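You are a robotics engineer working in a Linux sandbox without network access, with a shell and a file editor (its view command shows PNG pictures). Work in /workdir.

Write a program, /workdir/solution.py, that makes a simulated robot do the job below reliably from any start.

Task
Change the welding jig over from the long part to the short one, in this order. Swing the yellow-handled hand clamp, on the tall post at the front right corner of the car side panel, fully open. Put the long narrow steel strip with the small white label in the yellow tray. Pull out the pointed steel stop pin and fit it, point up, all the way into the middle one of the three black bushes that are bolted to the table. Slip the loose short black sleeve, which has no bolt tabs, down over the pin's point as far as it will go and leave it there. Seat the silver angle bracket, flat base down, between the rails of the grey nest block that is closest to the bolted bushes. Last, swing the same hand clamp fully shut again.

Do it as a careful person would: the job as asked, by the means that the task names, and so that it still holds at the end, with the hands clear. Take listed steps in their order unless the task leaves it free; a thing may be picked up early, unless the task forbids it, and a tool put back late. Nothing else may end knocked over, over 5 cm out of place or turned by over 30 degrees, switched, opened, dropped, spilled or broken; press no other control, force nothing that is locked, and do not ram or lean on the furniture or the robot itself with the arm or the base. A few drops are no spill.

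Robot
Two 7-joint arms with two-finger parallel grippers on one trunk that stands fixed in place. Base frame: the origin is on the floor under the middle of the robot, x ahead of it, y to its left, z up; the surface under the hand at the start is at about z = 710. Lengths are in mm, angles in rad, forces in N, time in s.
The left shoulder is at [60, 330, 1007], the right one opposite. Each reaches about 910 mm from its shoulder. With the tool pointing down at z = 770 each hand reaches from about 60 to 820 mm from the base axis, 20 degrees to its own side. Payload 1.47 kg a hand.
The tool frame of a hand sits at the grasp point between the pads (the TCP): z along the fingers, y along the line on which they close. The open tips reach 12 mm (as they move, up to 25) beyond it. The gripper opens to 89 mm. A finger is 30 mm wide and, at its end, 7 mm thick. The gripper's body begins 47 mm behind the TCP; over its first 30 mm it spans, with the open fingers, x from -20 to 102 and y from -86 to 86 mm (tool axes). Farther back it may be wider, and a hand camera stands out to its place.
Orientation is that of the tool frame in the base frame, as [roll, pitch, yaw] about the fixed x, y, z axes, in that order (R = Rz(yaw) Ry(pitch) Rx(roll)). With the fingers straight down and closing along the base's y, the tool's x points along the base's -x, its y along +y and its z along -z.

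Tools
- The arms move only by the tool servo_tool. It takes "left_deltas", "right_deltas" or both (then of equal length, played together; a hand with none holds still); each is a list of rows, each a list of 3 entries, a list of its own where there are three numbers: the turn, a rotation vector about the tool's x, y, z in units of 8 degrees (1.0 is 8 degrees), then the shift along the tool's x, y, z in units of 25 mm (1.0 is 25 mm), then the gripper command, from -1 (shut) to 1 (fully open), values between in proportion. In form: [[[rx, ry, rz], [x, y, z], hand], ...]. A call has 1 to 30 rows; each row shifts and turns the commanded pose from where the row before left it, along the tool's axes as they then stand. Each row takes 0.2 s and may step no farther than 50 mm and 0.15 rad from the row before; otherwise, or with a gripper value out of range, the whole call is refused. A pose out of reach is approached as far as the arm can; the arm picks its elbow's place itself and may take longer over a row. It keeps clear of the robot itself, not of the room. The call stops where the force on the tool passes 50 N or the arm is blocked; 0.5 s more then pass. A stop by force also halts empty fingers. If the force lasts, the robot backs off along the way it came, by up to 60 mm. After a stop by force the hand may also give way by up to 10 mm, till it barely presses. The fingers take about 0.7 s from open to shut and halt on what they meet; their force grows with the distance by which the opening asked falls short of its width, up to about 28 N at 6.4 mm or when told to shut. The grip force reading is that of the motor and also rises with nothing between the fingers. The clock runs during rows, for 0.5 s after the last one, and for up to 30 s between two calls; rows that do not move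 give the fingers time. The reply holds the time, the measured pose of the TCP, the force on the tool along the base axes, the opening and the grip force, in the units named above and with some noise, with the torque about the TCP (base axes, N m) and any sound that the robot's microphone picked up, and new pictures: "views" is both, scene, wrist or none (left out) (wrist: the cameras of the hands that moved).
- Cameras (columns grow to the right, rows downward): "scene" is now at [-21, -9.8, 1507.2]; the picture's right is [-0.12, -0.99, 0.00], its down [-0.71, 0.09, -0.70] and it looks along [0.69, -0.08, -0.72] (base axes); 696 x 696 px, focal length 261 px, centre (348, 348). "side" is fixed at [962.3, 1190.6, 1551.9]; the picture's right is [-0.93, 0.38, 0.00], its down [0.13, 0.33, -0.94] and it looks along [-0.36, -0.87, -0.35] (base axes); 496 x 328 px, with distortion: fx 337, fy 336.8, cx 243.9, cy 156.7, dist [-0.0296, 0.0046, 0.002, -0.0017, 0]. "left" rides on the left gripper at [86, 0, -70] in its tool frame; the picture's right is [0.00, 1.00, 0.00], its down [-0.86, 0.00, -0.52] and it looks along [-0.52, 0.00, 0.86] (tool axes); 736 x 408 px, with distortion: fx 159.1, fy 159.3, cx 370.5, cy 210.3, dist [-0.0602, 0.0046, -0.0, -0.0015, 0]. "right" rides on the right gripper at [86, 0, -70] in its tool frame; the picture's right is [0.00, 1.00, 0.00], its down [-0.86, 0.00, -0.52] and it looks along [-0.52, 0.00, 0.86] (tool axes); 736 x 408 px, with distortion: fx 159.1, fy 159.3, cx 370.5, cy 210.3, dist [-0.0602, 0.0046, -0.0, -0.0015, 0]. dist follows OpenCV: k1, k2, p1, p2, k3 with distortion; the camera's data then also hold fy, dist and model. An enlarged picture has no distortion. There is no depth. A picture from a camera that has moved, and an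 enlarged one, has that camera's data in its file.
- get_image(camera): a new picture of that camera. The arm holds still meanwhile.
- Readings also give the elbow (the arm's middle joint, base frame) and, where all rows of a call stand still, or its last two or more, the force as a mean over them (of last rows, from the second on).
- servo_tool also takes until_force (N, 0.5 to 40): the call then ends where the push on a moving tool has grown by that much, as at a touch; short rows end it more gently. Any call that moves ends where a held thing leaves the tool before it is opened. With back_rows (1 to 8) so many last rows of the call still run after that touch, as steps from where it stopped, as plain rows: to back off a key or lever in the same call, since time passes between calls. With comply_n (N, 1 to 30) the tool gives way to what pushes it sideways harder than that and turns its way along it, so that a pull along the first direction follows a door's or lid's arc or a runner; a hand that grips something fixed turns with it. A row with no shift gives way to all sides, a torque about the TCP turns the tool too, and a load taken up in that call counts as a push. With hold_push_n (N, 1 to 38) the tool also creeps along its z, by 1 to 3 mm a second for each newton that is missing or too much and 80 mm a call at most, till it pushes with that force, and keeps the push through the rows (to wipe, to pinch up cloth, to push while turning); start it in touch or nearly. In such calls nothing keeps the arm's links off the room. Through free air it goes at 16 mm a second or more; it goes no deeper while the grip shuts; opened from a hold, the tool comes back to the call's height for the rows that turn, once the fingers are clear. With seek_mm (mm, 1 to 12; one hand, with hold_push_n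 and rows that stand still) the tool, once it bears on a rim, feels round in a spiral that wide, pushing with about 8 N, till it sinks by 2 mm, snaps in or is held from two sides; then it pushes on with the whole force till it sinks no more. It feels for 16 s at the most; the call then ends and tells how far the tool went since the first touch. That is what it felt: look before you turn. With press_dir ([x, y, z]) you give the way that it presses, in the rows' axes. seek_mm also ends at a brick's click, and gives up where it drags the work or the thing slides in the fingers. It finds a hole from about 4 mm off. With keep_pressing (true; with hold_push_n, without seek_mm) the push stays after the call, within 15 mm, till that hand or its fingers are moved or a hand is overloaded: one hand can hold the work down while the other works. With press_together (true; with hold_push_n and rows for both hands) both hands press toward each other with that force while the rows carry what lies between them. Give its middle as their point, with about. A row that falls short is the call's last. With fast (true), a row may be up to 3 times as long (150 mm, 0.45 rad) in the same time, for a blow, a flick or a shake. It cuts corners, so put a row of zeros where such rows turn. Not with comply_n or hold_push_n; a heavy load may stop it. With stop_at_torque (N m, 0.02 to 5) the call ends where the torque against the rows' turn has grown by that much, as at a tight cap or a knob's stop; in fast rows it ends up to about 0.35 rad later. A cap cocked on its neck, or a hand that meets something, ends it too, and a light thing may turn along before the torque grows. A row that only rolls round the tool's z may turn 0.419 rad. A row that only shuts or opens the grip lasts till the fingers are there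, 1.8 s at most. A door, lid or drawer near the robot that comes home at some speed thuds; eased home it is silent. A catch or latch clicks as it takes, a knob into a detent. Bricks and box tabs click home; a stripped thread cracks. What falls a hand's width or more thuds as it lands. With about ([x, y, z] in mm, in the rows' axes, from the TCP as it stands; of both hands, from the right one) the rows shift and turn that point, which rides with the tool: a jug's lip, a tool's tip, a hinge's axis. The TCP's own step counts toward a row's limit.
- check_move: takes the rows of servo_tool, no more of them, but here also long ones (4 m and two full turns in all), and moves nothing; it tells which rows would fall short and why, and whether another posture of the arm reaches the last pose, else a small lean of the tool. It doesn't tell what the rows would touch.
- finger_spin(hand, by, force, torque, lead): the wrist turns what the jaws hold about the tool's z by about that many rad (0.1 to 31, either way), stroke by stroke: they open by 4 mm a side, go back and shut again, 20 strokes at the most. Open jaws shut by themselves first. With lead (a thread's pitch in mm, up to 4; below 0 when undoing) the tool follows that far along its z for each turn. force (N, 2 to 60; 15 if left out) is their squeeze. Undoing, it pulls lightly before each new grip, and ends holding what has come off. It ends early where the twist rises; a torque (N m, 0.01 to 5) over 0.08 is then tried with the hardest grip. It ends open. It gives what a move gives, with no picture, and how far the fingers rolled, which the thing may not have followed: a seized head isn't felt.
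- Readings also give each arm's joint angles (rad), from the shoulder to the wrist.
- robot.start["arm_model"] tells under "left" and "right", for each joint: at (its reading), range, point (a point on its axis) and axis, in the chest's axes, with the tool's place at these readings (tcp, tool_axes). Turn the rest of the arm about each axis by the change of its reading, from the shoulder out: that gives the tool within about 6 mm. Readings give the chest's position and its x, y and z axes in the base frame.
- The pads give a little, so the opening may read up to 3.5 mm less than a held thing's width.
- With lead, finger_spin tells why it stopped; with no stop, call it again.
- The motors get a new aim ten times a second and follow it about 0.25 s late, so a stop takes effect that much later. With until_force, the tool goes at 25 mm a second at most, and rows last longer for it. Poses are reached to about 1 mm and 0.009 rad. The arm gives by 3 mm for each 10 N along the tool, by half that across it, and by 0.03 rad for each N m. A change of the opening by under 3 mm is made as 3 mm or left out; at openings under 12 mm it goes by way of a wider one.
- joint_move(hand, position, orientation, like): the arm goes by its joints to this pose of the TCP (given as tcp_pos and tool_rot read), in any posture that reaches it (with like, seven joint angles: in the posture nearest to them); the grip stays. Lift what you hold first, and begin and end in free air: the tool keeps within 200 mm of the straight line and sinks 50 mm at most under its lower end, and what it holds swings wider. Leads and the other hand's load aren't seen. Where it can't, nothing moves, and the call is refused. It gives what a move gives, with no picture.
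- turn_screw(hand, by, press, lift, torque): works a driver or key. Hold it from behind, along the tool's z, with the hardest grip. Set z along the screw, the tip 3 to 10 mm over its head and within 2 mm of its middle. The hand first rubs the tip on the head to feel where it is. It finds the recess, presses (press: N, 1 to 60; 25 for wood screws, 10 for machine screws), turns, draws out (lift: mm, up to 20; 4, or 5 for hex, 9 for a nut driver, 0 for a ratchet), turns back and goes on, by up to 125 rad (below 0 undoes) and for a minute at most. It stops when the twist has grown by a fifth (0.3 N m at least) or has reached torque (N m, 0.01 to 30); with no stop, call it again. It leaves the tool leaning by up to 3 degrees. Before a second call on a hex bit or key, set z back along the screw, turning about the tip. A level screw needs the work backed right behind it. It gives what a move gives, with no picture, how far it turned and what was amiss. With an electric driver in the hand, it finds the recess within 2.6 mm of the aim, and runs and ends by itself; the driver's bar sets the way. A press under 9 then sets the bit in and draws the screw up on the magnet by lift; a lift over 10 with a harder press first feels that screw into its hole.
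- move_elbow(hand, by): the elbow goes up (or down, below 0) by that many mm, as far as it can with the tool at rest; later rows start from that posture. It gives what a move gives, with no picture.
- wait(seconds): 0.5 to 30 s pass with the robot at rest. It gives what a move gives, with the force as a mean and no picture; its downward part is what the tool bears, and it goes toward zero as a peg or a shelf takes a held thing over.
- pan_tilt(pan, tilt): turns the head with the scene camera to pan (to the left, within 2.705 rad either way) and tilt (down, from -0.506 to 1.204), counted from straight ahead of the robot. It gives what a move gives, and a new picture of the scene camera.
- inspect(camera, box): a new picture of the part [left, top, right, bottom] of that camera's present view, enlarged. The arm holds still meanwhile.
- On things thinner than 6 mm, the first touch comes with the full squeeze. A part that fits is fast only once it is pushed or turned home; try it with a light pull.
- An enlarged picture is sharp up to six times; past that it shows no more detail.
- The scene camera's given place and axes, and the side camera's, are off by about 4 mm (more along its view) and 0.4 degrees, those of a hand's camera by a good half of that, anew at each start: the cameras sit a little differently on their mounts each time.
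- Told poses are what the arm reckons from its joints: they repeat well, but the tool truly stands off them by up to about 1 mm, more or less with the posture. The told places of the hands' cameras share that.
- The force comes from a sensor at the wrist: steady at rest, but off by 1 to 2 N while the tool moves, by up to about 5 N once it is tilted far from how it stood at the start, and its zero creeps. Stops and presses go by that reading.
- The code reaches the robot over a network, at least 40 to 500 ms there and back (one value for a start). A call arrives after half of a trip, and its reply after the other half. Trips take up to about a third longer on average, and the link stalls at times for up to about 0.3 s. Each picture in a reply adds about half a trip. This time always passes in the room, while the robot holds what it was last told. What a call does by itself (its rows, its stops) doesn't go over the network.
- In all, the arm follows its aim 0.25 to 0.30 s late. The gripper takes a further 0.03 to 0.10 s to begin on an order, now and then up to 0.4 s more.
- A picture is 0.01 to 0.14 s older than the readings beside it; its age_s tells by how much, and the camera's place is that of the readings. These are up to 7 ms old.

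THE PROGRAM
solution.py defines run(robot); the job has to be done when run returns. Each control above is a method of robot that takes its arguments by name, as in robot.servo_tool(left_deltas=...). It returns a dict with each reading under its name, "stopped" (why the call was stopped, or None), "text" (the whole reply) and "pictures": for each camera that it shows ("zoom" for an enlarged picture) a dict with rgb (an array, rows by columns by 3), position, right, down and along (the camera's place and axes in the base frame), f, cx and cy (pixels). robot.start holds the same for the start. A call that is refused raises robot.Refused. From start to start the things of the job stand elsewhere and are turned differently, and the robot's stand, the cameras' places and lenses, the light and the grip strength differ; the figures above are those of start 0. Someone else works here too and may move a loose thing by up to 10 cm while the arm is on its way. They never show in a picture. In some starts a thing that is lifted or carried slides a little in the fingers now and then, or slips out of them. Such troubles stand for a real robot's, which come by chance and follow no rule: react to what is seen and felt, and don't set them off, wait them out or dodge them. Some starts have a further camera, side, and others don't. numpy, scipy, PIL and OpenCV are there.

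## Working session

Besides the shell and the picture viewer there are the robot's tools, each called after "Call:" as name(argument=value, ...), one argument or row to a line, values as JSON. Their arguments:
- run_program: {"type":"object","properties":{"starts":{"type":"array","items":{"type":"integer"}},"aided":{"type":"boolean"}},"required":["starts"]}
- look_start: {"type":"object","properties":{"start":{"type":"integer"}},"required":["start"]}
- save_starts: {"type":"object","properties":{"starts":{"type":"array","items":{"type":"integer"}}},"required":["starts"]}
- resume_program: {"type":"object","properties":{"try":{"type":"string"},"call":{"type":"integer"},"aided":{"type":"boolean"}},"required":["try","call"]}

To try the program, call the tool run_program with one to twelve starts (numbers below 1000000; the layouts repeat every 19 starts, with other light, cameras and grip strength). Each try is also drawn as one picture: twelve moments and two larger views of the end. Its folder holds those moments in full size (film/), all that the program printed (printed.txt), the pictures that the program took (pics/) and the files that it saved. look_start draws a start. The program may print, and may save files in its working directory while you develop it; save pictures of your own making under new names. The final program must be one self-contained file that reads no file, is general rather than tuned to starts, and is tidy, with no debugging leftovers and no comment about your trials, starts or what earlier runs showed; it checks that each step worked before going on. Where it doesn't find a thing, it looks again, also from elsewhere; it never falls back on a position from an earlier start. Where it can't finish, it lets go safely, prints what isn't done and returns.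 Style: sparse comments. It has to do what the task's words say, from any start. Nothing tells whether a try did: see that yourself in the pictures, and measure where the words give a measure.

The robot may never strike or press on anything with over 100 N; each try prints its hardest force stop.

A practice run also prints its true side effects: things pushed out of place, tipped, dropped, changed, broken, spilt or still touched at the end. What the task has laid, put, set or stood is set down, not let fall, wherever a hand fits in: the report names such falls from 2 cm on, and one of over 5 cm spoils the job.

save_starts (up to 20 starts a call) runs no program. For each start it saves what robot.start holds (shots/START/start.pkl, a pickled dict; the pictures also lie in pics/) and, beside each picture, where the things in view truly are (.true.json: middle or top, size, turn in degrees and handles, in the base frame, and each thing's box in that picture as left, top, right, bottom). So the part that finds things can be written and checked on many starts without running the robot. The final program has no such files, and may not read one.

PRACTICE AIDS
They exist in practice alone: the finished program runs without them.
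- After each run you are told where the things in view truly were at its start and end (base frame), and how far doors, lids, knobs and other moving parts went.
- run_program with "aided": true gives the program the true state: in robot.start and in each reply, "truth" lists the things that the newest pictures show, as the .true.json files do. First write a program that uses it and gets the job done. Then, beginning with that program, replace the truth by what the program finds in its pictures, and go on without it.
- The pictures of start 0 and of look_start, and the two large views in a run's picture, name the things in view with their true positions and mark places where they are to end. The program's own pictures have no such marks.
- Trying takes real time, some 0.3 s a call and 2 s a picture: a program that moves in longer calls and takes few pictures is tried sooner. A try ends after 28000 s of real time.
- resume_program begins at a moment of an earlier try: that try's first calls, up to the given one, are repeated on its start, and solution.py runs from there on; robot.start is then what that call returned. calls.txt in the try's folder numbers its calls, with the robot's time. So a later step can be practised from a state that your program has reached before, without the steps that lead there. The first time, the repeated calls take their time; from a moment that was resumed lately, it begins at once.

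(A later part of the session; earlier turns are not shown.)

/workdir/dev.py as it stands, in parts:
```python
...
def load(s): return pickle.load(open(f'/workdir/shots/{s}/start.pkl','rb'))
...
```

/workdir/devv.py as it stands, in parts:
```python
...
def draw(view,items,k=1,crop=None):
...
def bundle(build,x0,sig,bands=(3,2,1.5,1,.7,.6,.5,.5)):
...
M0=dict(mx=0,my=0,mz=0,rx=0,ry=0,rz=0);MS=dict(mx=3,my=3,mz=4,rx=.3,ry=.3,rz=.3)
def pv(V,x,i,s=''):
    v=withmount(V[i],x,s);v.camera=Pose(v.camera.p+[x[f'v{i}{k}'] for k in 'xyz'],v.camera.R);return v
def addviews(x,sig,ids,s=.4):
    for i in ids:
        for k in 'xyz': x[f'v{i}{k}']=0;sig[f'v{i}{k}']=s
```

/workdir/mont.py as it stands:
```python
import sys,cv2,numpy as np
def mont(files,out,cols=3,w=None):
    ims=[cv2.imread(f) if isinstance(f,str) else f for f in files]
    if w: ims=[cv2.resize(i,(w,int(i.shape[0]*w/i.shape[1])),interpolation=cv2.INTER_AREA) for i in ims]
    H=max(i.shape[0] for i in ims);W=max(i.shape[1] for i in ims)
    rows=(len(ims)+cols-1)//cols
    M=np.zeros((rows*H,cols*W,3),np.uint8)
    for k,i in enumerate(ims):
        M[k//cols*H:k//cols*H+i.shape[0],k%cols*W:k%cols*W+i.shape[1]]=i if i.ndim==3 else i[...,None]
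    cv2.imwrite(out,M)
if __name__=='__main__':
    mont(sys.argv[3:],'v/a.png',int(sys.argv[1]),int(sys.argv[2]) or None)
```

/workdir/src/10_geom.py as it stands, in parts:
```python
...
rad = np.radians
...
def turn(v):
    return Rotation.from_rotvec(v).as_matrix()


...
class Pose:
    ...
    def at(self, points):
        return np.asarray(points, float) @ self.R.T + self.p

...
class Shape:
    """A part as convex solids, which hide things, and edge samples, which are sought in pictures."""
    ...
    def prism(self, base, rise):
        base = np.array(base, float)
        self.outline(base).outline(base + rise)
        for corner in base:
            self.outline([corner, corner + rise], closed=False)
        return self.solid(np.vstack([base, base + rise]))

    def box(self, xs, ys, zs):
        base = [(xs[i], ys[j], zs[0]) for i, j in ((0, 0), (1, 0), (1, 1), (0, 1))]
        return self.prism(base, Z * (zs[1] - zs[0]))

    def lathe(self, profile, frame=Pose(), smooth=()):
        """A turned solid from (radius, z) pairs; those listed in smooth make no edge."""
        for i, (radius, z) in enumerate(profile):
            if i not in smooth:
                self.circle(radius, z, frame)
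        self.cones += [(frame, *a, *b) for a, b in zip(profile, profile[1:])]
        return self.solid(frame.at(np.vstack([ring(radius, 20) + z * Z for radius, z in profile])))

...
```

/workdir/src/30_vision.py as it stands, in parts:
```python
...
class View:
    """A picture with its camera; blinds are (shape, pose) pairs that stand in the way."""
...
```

View /workdir/start0/pics/000_scene.png

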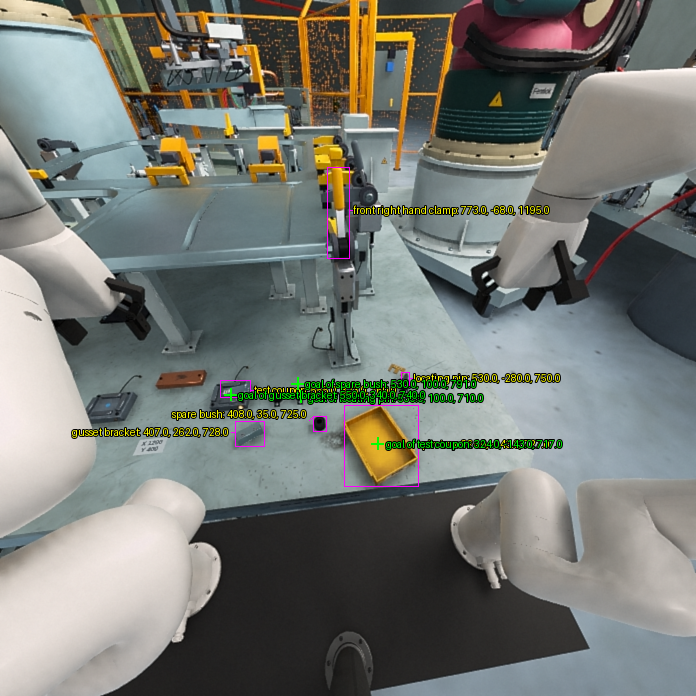

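```bash
cd /workdir; cat m3.py; cat m3.json; cat m1c.py; ls runs/005_start0 runs/006_start2; cat start0/pics/000_scene.json; cat shots/3/pics/000_scene.true.json | head -c 5000
```

```text
from devv import *
import pickle
L=pickle.load(open('runs/006_start2/photos.pkl','rb'));V=[View(l['pic']) for l in L]
def bracket(x):
    a,b,t=40,25,x['kt']
    s=Shape().box((-a,a),(-b,b),(0,t)).box((-a,a),(b-x['kw'],b),(t,x['kh']))
    for k in(-1,1):
        s.prism([(k*x['g1'],b-x['kw'],t),(k*x['g1'],b-x['kw'],x['gz']),(k*x['g1'],x['gy'],t)],k*X*(x['g0']-x['g1']))
        c=np.array([k*x['nx'],x['ny'],t]);s.prism(ring(x['nr'],6,rad(x['na']))+c,Z*x['nh']).outline(ring(x['ni'],6,rad(x['na']))+c+Z*x['nh'])
    s.box((-x['ra'],x['ra']),(b-x['kw']-x['rt'],b-x['kw']),(x['r0'],x['r1']))
    return s
def bush(x):
    s=Shape().lathe([(19.85,.5),(19.85,29.5)]).circle(9.5,30)
    for k in(-1,1): s.box((k*19,k*35),(-10,10),(1,6)).lathe([(4.7,6),(4.7,10.5)],Pose([k*28,0,0]))
    return s
def sleeve(x): return Shape().lathe([(x['R'],x['c0']),(x['R'],x['c1'])]).circle(x['r'],30)
def build(x):
    K=bracket(x);out=[]
    for i in range(1,8): out.append((pv(V,x,i),K,Pose([x['kx'],x['ky'],710],turn(rad(x['kyaw'])*Z))))
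    out.append((pv(V,x,13),bush(x),Pose([530,100,710])))
    out.append((pv(V,x,12),sleeve(x),Pose([x['sx'],x['sy'],710])))
    return out
x=dict(M0,kt=2,kw=2,kh=36,g1=40,g0=38,gz=33,gy=-14,nx=20,ny=-4,nr=7.5,ni=3.8,nh=6.5,na=0,ra=24,rt=1.5,r0=18,r1=22,kx=401,ky=363,kyaw=-118,R=19.85,c0=.5,c1=29.5,r=9.5,sx=386,sy=127)
sig=dict(MS);addviews(x,sig,list(range(1,8))+[12,13])
fix={k:(.02 if k not in M0 and k[0]!='v' and k not in('kx','ky','kyaw','sx','sy') else sig.get(k,1)) for k in x}
x=bundle(build,x,fix,(4,3,2,1.5,1,.7))
x=bundle(build,x,sig,(1.5,1,.7,.6,.5,.4))
json.dump(x,open('m3.json','w'))
o=build(x)
mont([draw(o[i][0],[o[i][1:]],k,20) for i,k in ((0,1.5),(1,1.5),(3,1.5),(5,1.5),(7,1.5),(8,1.5))],'v/a.png',3)
{"mx": -0.7145892991151811, "my": 1.9158366483935128, "mz": -2.8224154062900144, "rx": 0.48419936886282144, "ry": 0.10066601623104926, "rz": -0.24670093043855684, "kt": 3.790419765088969, "kw": 1.5284384030822677, "kh": 37.5541919350351, "g1": 40.73798875309859, "g0": 38.541938493479094, "gz": 32.991467421637786, "gy": -11.606803593660384, "nx": 20.136634338151396, "ny": -3.270804535151122, "nr": 7.711179852999773, "ni": 3.911489376195016, "nh": 6.257725539739139, "na": -11.748965562254943, "ra": 24.979629591052998, "rt": 1.1659427273715781, "r0": 16.394253790663278, "r1": 22.788461514745578, "kx": 400.8650664162198, "ky": 362.95428322236427, "kyaw": -118.155538479136, "R": 20.333086328144045, "c0": -1.0520734345868745, "c1": 28.89762410241516, "r": 9.732620010120666, "sx": 387.2954847199334, "sy": 125.48095209130001, "v1x": 0.011723277044899073, "v1y": -0.3499102997262422, "v1z": 0.06948828307580895, "v2x": 0.04042186177566054, "v2y": -0.12360810767871208, "v2z": 0.04177568771805982, "v3x": 0.041788156491724286, "v3y": -0.10567035924366537, "v3z": 0.08717431979767985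, "v4x": -0.11005446484355372, "v4y": 0.14340065832350107, "v4z": 0.11457792777579016, "v5x": -0.038286951852272336, "v5y": 0.09735003538149564, "v5z": 0.3248865569132245, "v6x": -0.0289278044158221, "v6y": 0.13937601293337282, "v6z": 0.3626371993905141, "v7x": 0.0833046718281677, "v7y": 0.2004930252029158, "v7z": 0.1601611317176978, "v12x": -0.02909606842261073, "v12y": 0.011459929475281544, "v12z": -0.07085006246396361, "v13x": 0.13128699812895286, "v13y": 0.0454601022108318, "v13z": -1.0903570016338684}from m1 import *
x=json.load(open('m1b.json'))
sig=dict(MS,dx=.01,dy=.01,ex=.01,ey=.01);x.update(dx=0,dy=0,ex=0,ey=0,rx=.3,ry=0,rz=0,mx=-1.8,my=-.5,mz=2,sx=555,sy=321.3,h=12,b=50,a=59.5)
for i in range(7):
    for k in 'xyz': x[f'v{i}{k}']=0;sig[f'v{i}{k}']=1
    for k in 'abc': x[f'v{i}{k}']=0;sig[f'v{i}{k}']=.2
def build2(x):
    o=build(x)
    for j,(v,s,p) in enumerate(o):
        i=j//2 if j<8 else j-4
        v.camera=Pose(v.camera.p+[x[f'v{i}{k}'] for k in 'xyz'],turn(rad([x[f'v{i}{k}'] for k in 'abc']))@v.camera.R)
    return o
x=bundle(build2,x,sig,(3,2.5,2,1.5,1,.7,.6,.5,.5,.4,.4))
json.dump(x,open('m1c.json','w'))
o=build2(x)
mont([draw(o[2*i][0],[o[2*i][1:]],1.5,20) for i in range(3)]+[draw(o[2*i+1][0],[o[2*i+1][1:]],1.5,20) for i in (2,)]+[draw(o[i][0],[o[i][1:]],1.5,20) for i in (8,9)],'v/a.png',3)
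runs/005_start0:
calls.txt
film
film.png
pics
printed.txt
solution.py

runs/006_start2:
calls.txt
film
film.png
photos.pkl
pics
printed.txt
solution.py
{"position": [-21.0, -9.8, 1507.2], "right": [-0.1193, -0.9929, 0.0], "down": [-0.7101, 0.0853, -0.6989], "along": [0.6939, -0.0834, -0.7152], "f": 261.2, "cx": 348.0, "cy": 348.0, "age_s": 0.093}{"time_s": 0.0, "things": [{"name": "front right hand clamp", "centre": [773.0, -68.0, 1195.0], "handles": [[747.0, -71.0, 1310.0]], "moves": "turns", "axis": [0.09, -1.0, 0.0], "pivot": [701.0, -75.0, 1175.0], "now": -0.0, "shut_open": [0.0, 75.0], "box": [402, 164, 434, 273]}, {"name": "test coupon", "centre": [555.0, 323.0, 760.0], "size": [100.0, 32.0, 24.0], "yaw": -90.0, "tilt": 10, "foot_top_z": [740.0, 780.0], "box": [241, 406, 278, 421]}, {"name": "pin tray", "centre": [437.0, -78.0, 727.0], "size": [152.0, 200.0, 35.0], "yaw": 83.0, "tilt": 0, "foot_top_z": [710.0, 745.0], "box": [366, 432, 434, 523]}, {"name": "locating pin", "centre": [530.0, -280.0, 750.0], "size": [26.0, 26.0, 80.0], "yaw": -90.0, "tilt": 0, "foot_top_z": [710.0, 790.0], "box": [473, 434, 485, 450]}, {"name": "middle pin bush", "top": [530.0, 100.0, 710.0], "size": [17.0, 17.0], "yaw": -90.0}, {"name": "spare bush", "centre": [358.0, 130.0, 725.0], "size": [40.0, 40.0, 30.0], "yaw": -141.0, "tilt": 0, "foot_top_z": [710.0, 740.0], "box": [305, 485, 322, 507]}, {"name": "gusset bracket", "centre": [363.0, 229.0, 728.0], "size": [80.0, 50.0, 36.0], "yaw": -18.0, "tilt": 0, "foot_top_z": [710.0, 746.0], "box": [254, 467, 292, 511]}, {"name": "right bracket nest", "top": [550.0, 340.0, 740.0], "size": [82.0, 52.0], "yaw": -90.0}]}
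```

```bash
cd /workdir; cat > t1.py <<'E'
import pickle,numpy as np
from mont import mont
L=pickle.load(open('runs/006_start2/photos.pkl','rb'))
for i,l in enumerate(L): print(i,l['name'],l['hand'],np.round(l['p']),l['open'],round(l['pic']['f']))
mont([L[i]['pic']['rgb'][...,::-1] for i in (0,22,23,25,27,29,30,32,35,37,39,12)],'v/a.png',3,640)
E
python3 t1.py
```

```text
0 fingers left [420. 330. 900.] 88.8 377
1 bracket left [401. 362. 790.] 88.8 648
2 bracket left [395. 372. 790.] 88.8 652
3 bracket left [395. 371. 790.] 88.8 652
4 bracket left [395. 371. 789.] 88.8 649
5 bracket left [395. 371. 789.] 88.8 652
6 bracket left [395. 371. 789.] 88.8 648
7 bracket left [394. 371. 788.] 88.8 652
8 bracket left [394. 372. 787.] 88.8 652
9 sleeve left [394. 372. 787.] 88.8 825
10 sleeve left [395. 371. 787.] 88.8 825
11 sleeve left [394. 369. 787.] 88.8 828
12 sleeve left [377. 139. 787.] 88.8 940
13 bush left [530.  99. 793.] 88.8 783
14 bush left [529. 100. 792.] 88.8 783
15 bush left [529. 100. 792.] 88.8 783
16 bush left [529. 100. 792.] 88.8 783
17 nest left [529. 100. 792.] 88.8 353
18 nest left [529. 100. 792.] 88.8 353
19 nest left [529. 100. 792.] 88.8 353
20 nest left [541. 239. 813.] 88.8 398
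21 fingers left [541. 239. 813.] 88.8 377
22 fingers right [ 450. -400.  900.] 88.8 377
23 pin right [ 530. -280.  824.] 88.8 699
24 pin right [ 516. -261.  821.] 88.8 699
25 pin right [ 530. -280.  825.] 88.8 703
26 pin right [ 550. -266.  820.] 88.8 699
27 pin right [ 530. -280.  825.] 88.8 702
28 pin right [ 526. -303.  821.] 88.8 703
29 pin right [ 530. -281.  825.] 88.8 702
30 tray right [ 332. -234.  857.] 88.8 244
31 tray right [ 331. -233.  857.] 88.8 244
32 tray right [ 331. -234.  857.] 88.8 244
33 tray right [ 331. -234.  856.] 88.8 244
34 fingers right [ 400. -400. 1100.] 88.8 377
35 clamp right [ 530.  -73. 1294.] 88.8 258
36 clamp right [ 581. -157. 1290.] 88.8 260
37 clamp right [ 645. -214. 1303.] 88.8 260
38 clamp right [ 682. -216. 1340.] 88.8 259
39 clamp right [ 613. -168. 1234.] 88.8 260
40 clamp right [ 581.  -87. 1222.] 88.8 260
```

View /workdir/v/a.png

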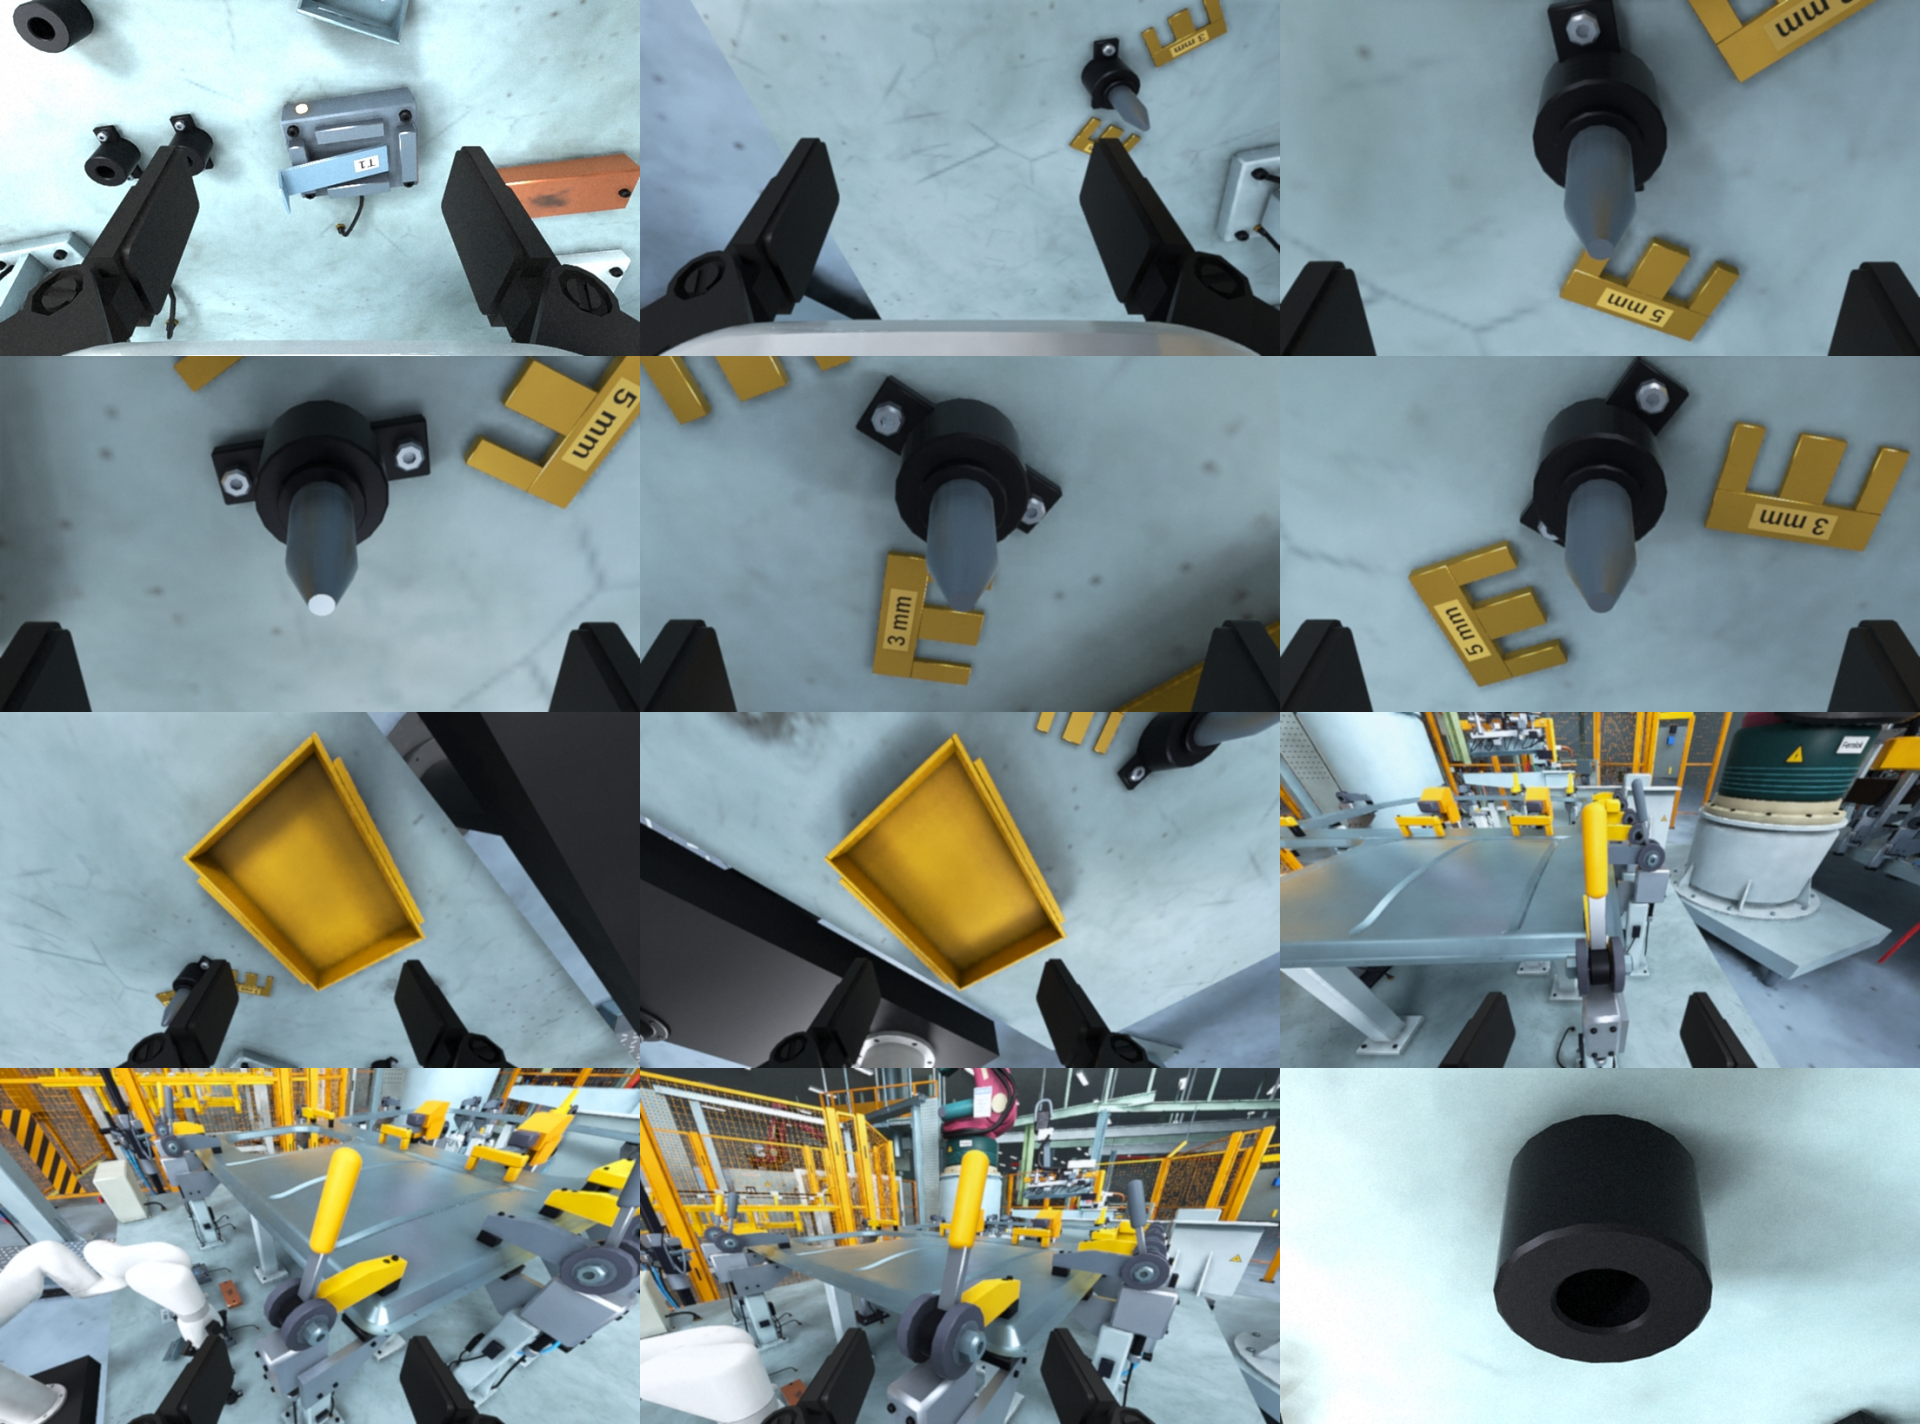

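```bash
cd /workdir; cat > m4.py <<'E'
from devv import *
import pickle
L=pickle.load(open('runs/006_start2/photos.pkl','rb'));V=[View(l['pic']) for l in L]
print([ (t['name'],t.get('centre'),t.get('yaw')) for t in L[30]['truth']])
def pin(x):
    s=Shape().lathe([(19.85,.5),(19.85,29.5)])
    for k in(-1,1): s.box((k*19,k*35),(-10,10),(1,6)).lathe([(4.7,6),(4.7,10.5)],Pose([k*28,0,0]))
    s.lathe([(x['cr'],30),(x['cr'],x['cz'])]).lathe([(x['pr'],x['cz']),(x['pr'],x['pz']),(x['tr'],x['tz'])],smooth=(1,))
    return s
def tray(x):
    a,b,h,w=x['ta'],x['tb'],x['th'],x['tw']
    s=Shape(4)
    for k in(-1,1):
        s.box((k*(a-w),k*a),(-b,b),(0,h)).box((-a+w,a-w),(k*(b-w),k*b),(0,h))
        s.box((k*a,k*x['la']),(-x['lb'],x['lb']),(x['l0'],x['l1']))
    return s
def build(x):
    out=[]
    P=pin(x);T=tray(x)
    for i in range(23,30): out.append((pv(V,x,i),P,Pose([530,-280,710])))
    for i in range(30,34): out.append((pv(V,x,i),T,Pose([x['tx'],x['ty'],710],turn(rad(x['tyaw'])*Z))))
    return out
t=[t for t in L[30]['truth'] if t['name']=='pin tray'][0]
x=dict(M0,cr=13,cz=36,pr=8,pz=65,tr=2.7,tz=80,ta=70,tb=100,th=35,tw=4,la=76,lb=80,l0=28,l1=33,tx=t['centre'][0],ty=t['centre'][1],tyaw=t['yaw'])
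sig=dict(MS);addviews(x,sig,list(range(23,34)))
fix={k:(.02 if k not in M0 and k[0]!='v' and k not in('tx','ty','tyaw') else sig.get(k,1)) for k in x}
x=bundle(build,x,fix,(4,3,2,1.5,1,.7))
x=bundle(build,x,dict(sig,lb=10),(3,2,1.5,1,.7,.6,.5,.4))
json.dump(x,open('m4.json','w'))
o=build(x)
mont([draw(o[i][0],[o[i][1:]],k,20) for i,k in ((0,2),(2,2),(3,2),(7,2),(8,2),(9,2))],'v/a.png',3)
E
python3 m4.py
```

```text
Traceback (most recent call last):
  File "/workdir/m4.py", line 4, in <module>
    print([ (t['name'],t.get('centre'),t.get('yaw')) for t in L[30]['truth']])
             ~^^^^^^^^
TypeError: string indices must be integers, not 'str'
```

View /workdir/v/a.png

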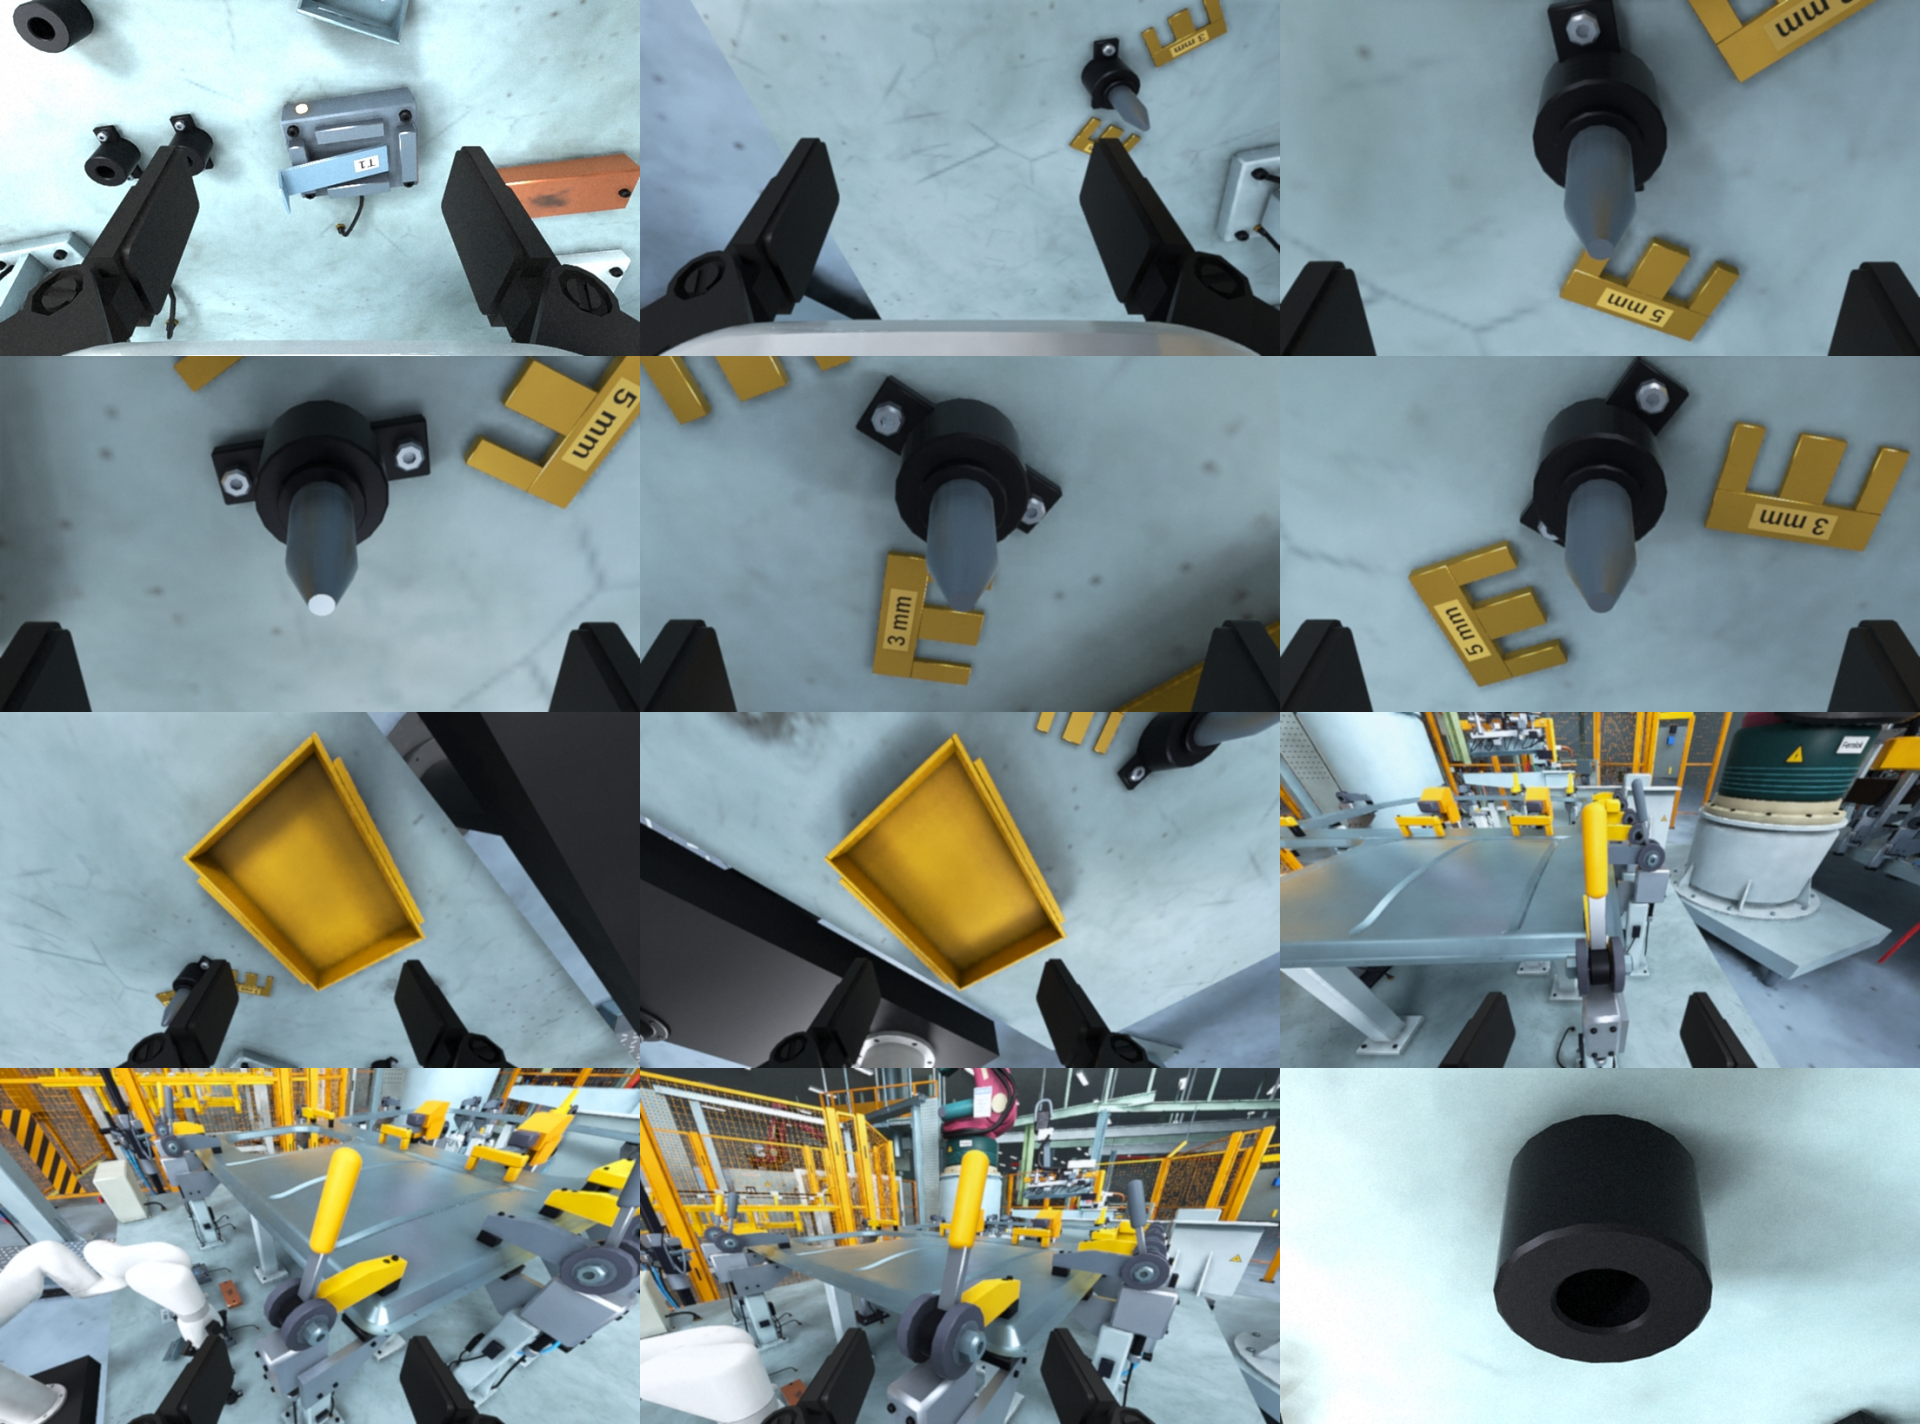

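```bash
cd /workdir; sed -i "s/^print(\[ (t.*$/print(L[30]['truth'].get('pin tray'))/; s/^t=\[t for.*$/t=L[30]['truth']['pin tray']/" m4.py; python3 m4.py && python3 -c "
import cv2;i=cv2.imread('v/a.png');print(i.shape);cv2.imwrite('v/a.png',cv2.resize(i,None,fx=1400/i.shape[1],fy=1400/i.shape[1],interpolation=cv2.INTER_AREA))"
```

```text
{'name': 'pin tray', 'centre': [331.0, -234.0, 727.0], 'size': [152.0, 200.0, 35.0], 'yaw': 166.0, 'tilt': 0, 'foot_top_z': [710.0, 745.0]}
mx=-0.97(0.26) my=0.19(0.28) mz=-1.91(0.16) rx=-0.58(0.07) ry=0.21(0.07) rz=0.05(0.07) cr=12.99(0.02) cz=36.00(0.02) pr=8.02(0.02) pz=65.00(0.02) tr=2.70(0.02) tz=80.00(0.02) ta=69.99(0.02) tb=100.00(0.02) th=34.99(0.02) tw=3.97(0.02) la=76.02(0.02) lb=80.00(0.02) l0=28.00(0.02) l1=33.01(0.02) tx=331.38(0.20) ty=-234.59(0.20) tyaw=165.87(0.09) v23x=-0.26(0.18) v23y=0.35(0.13) v23z=0.39(0.30) v24x=-0.57(0.16) v24y=-0.37(0.19) v24z=0.46(0.23) v25x=-0.65(0.13) v25y=0.03(0.17) v25z=0.25(0.29) v26x=-0.18(0.23) v26y=0.88(0.19) v26z=-0.36(0.28) v27x=-0.33(0.16) v27y=-0.01(0.18) v27z=-0.11(0.33) v28x=-0.66(0.14) v28y=0.11(0.24) v28z=0.09(0.26) v29x=-0.65(0.17) v29y=0.59(0.15) v29z=0.08(0.30) v30x=0.04(0.24) v30y=0.05(0.24) v30z=-0.51(0.21) v31x=-0.04(0.24) v31y=0.27(0.25) v31z=-0.23(0.22) v32x=-0.12(0.24) v32y=-0.24(0.24) v32z=-0.29(0.21) v33x=0.05(0.24) v33y=0.01(0.24) v33z=0.13(0.21)
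support [0.77, 0.81, 0.76, 0.49, 0.49, 0.5, 0.63, 0.87, 0.89, 0.83, 0.84]
mx=-0.05(0.18) my=2.87(0.23) mz=-3.24(0.19) rx=-0.21(0.05) ry=-0.09(0.04) rz=0.04(0.04) cr=12.66(0.04) cz=36.70(0.08) pr=9.05(0.02) pz=63.90(0.17) tr=2.98(0.04) tz=80.61(0.09) ta=68.97(0.10) tb=99.47(0.14) th=36.21(0.18) tw=2.95(0.05) la=75.83(0.13) lb=79.75(0.21) l0=28.29(2.98) l1=35.99(0.24) tx=331.72(0.20) ty=-234.57(0.20) tyaw=165.49(0.05) v23x=-1.14(0.15) v23y=0.67(0.13) v23z=0.49(0.22) v24x=-1.14(0.14) v24y=0.14(0.16) v24z=-0.17(0.18) v25x=-1.00(0.13) v25y=0.56(0.15) v25z=-0.07(0.21) v26x=-1.03(0.18) v26y=0.90(0.15) v26z=0.15(0.19) v27x=-1.00(0.13) v27y=0.55(0.14) v27z=0.08(0.22) v28x=-0.98(0.13) v28y=0.56(0.17) v28z=0.23(0.18) v29x=-1.12(0.14) v29y=0.70(0.13) v29z=0.02(0.21) v30x=0.07(0.24) v30y=0.13(0.25) v30z=-0.27(0.22) v31x=-0.11(0.24) v31y=0.35(0.25) v31z=-0.19(0.22) v32x=-0.29(0.24) v32y=-0.23(0.25) v32z=-0.24(0.22) v33x=0.28(0.24) v33y=-0.15(0.25) v33z=0.03(0.22)
support [0.86, 0.82, 0.84, 0.82, 0.83, 0.82, 0.75, 0.91, 0.93, 0.93, 0.94]
(1358, 1863, 3)
```

View /workdir/v/a.png

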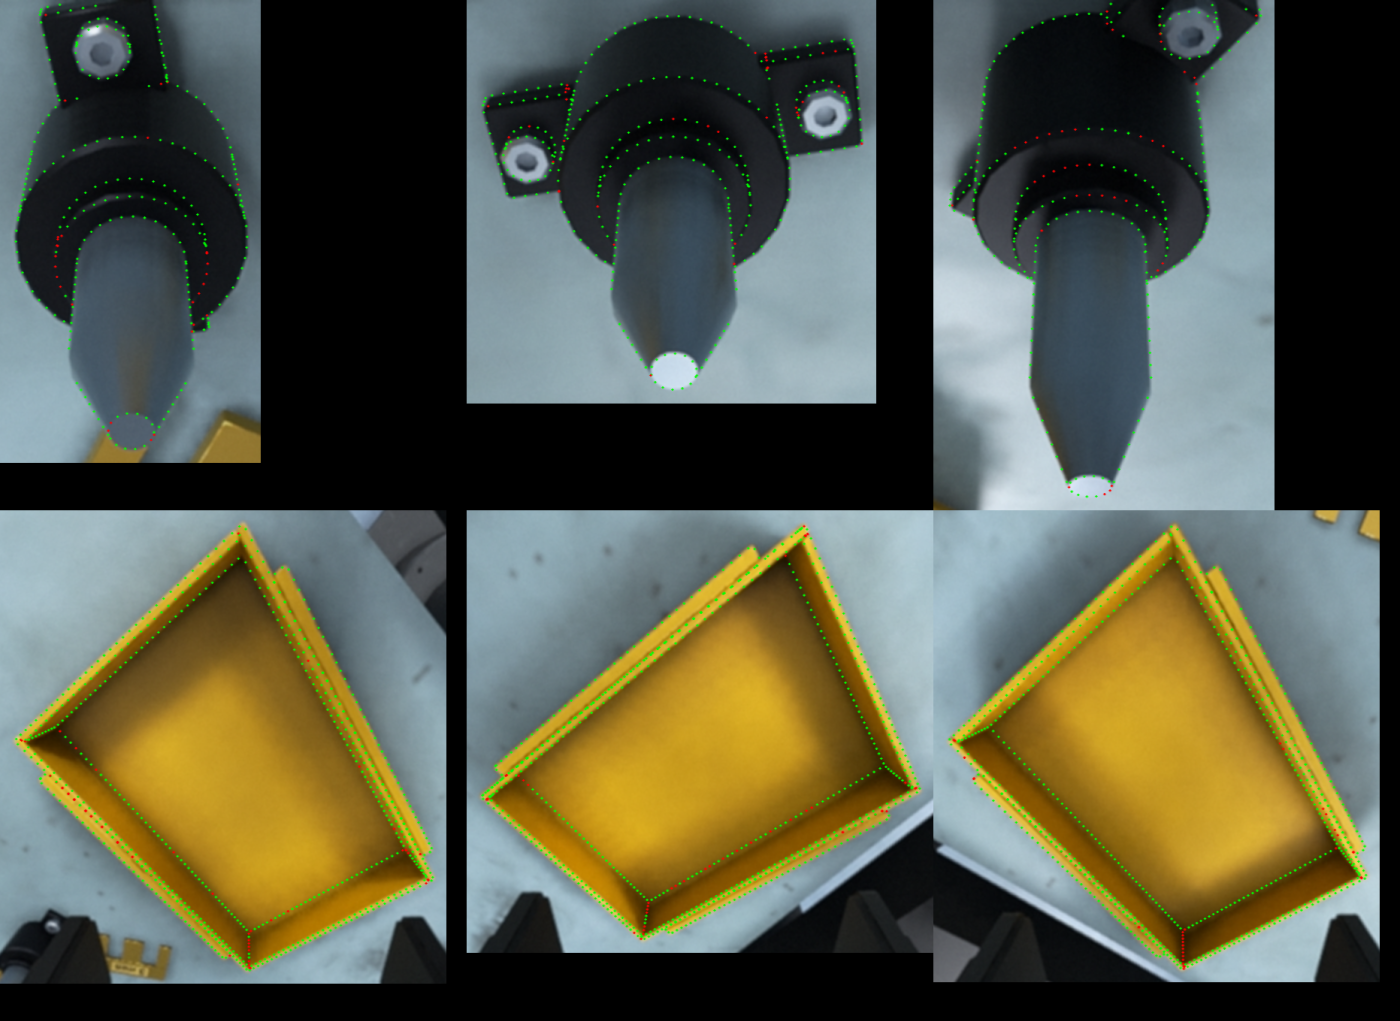

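```bash
cd /workdir; cat > m5.py <<'E'
from devv import *
import pickle
L=pickle.load(open('runs/006_start2/photos.pkl','rb'));V=[View(l['pic']) for l in L]
print(L[35]['truth'].get('front right hand clamp'))
AX=Pose([0,0,0],turn(-X*np.pi/2))  # z -> +y
def clamp(x):
    s=Shape(3)
    H=Pose([x['hx'],x['hy'],0],np.eye(3));H=Pose([0,0,0],turn(rad(x['ha'])*Y))@H
    r=x['hr'];a,b=x['h0'],x['h1']
    prof=[(r*np.cos(t),a-r*np.sin(t)) for t in rad([80,55,28,0])]+[(r*np.cos(t),b+r*np.sin(t)) for t in rad([0,28,55,80])]
    s.lathe(prof,H,smooth=range(8))
    for k in (-1,1):
        s.lathe([(x['dr'],k*x['d0']),(x['dr'],k*x['d1'])],AX)
        s.lathe([(x['wr'],k*x['d1']),(x['wr'],k*x['w1'])],AX)
    s.prism(H.at([(i*x['ba'],j*x['bb'],25) for i,j in((-1,-1),(1,-1),(1,1),(-1,1))]),H.R@Z*(a-r-25+3))
    return s
def build(x):
    C=clamp(x)
    return [(pv(V,x,i),C,Pose([x['px'],x['py'],x['pz']],turn(rad(x['yaw'])*Z))) for i in range(35,41)]
x=dict(M0,hx=0,hy=0,ha=19,hr=13,h0=105,h1=187,dr=38,d0=10,d1=24,wr=18,w1=28,ba=9,bb=6,px=701,py=-75,pz=1175,yaw=5)
x.update(mx=-.05,my=2.87,mz=-3.24,rx=-.21,ry=-.09,rz=.04)
sig=dict(mx=.3,my=.3,mz=.3,rx=.05,ry=.05,rz=.05,h0=10,h1=10,hx=.01);addviews(x,sig,list(range(35,41)))
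import sys
if len(sys.argv)>1:
    x=bundle(build,x,sig,(6,5,4,3,2,1.5,1,.7,.7))
json.dump(x,open('m5.json','w'))
o=build(x)
mont([draw(o[i][0],[o[i][1:]],2.5,50) for i in range(6)],'v/a.png',6)
E
python3 m5.py 1| cut -c1-700
```

```text
{'name': 'front right hand clamp', 'centre': [773.0, -68.0, 1195.0], 'handles': [[747.0, -71.0, 1310.0]], 'moves': 'turns', 'axis': [0.09, -1.0, 0.0], 'pivot': [701.0, -75.0, 1175.0], 'now': -0.0, 'shut_open': [0.0, 75.0]}
mx=0.18(0.26) my=2.61(0.29) mz=-3.23(0.30) rx=-0.17(0.05) ry=-0.06(0.04) rz=0.03(0.04) hx=0.00(0.01) hy=0.09(0.13) ha=18.91(0.08) hr=13.62(0.06) h0=104.05(0.35) h1=188.29(0.56) dr=38.84(0.12) d0=16.06(0.08) d1=29.74(0.11) wr=24.17(0.19) w1=30.71(0.22) ba=6.43(0.18) bb=9.68(0.10) px=700.87(0.36) py=-75.35(0.32) pz=1174.03(0.55) yaw=4.81(0.12) v35x=-0.08(0.34) v35y=0.14(0.26) v35z=-0.26(0.31) v36x=0.29(0.27) v36y=0.24(0.22) v36z=0.21(0.29) v37x=0.12(0.24) v37y=0.27(0.28) v37z=0.35(0.30) v38x=-0.30(0.28) v38y=0.59(0.28) v38z=0.43(0.34) v39x=-0.10(0.28) v39y=-0.36(0.27) v39z=-0.35(0.27) v40x=0.07(0.35) v40y=-0.88(0.23) v40z=-0.36(0.28)
support [0.8, 0.6, 0.74, 0.79, 0.53, 0.74]
```

View /workdir/v/a.png

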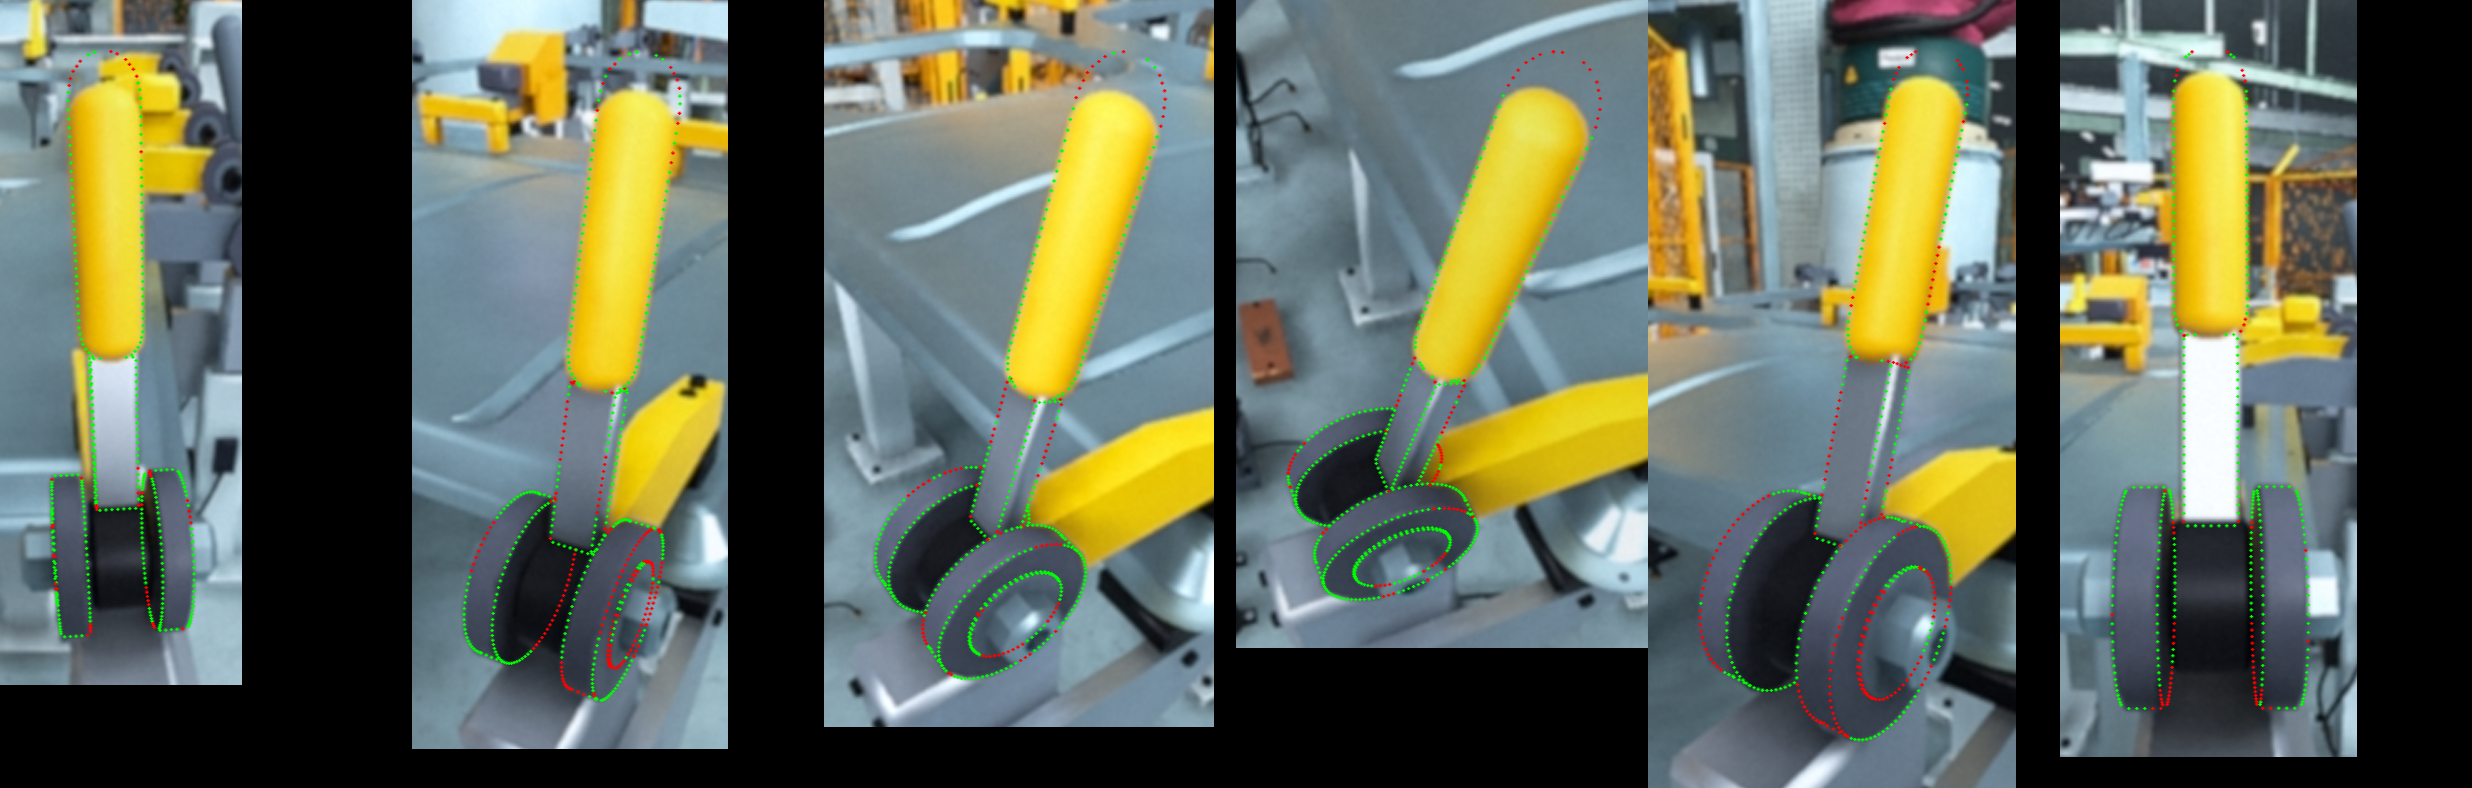

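```bash
cd /workdir; sed -i "s/h0=105,h1=187,dr=38,d0=10,d1=24,wr=18,w1=28,ba=9,bb=6/h0=104,h1=178,dr=39,d0=16,d1=30,wr=14,w1=42,ba=6,bb=10,hub=30/; s/^    s.prism(H.at/    s.lathe([(x['hub'],-x['d0']),(x['hub'],x['d0'])],AX)\n    s.prism(H.at/; s/x=bundle(build,x,sig,(6,5,4,3,2,1.5,1,.7,.7))/x=bundle(build,x,sig,(3,3,2,1.5,1,.7,.7))/; s/2.5,50/1.6,30/" m5.py; python3 m5.py 1 | cut -c1-450
```

```text
{'name': 'front right hand clamp', 'centre': [773.0, -68.0, 1195.0], 'handles': [[747.0, -71.0, 1310.0]], 'moves': 'turns', 'axis': [0.09, -1.0, 0.0], 'pivot': [701.0, -75.0, 1175.0], 'now': -0.0, 'shut_open': [0.0, 75.0]}
mx=0.13(0.26) my=2.67(0.29) mz=-3.27(0.30) rx=-0.18(0.05) ry=-0.07(0.04) rz=0.01(0.05) hx=0.00(0.01) hy=0.05(0.14) ha=18.93(0.08) hr=13.67(0.07) h0=104.21(0.35) h1=179.48(0.43) dr=38.90(0.12) d0=16.18(0.08) d1=29.77(0.11) wr=15.52(0.15) w1=42.93(0.18) ba=6.70(0.19) bb=9.64(0.10) hub=34.84(0.51) px=700.78(0.36) py=-75.27(0.32) pz=1173.82(0.55) yaw=4.93(0.13) v35x=-0.05(0.33) v35y=0.19(0.26) v35z=-0.07(0.29) v36x=0.21(0.27) v36y=0.18(0.22) v36z=0.2
support [0.8, 0.69, 0.76, 0.77, 0.55, 0.75]
```

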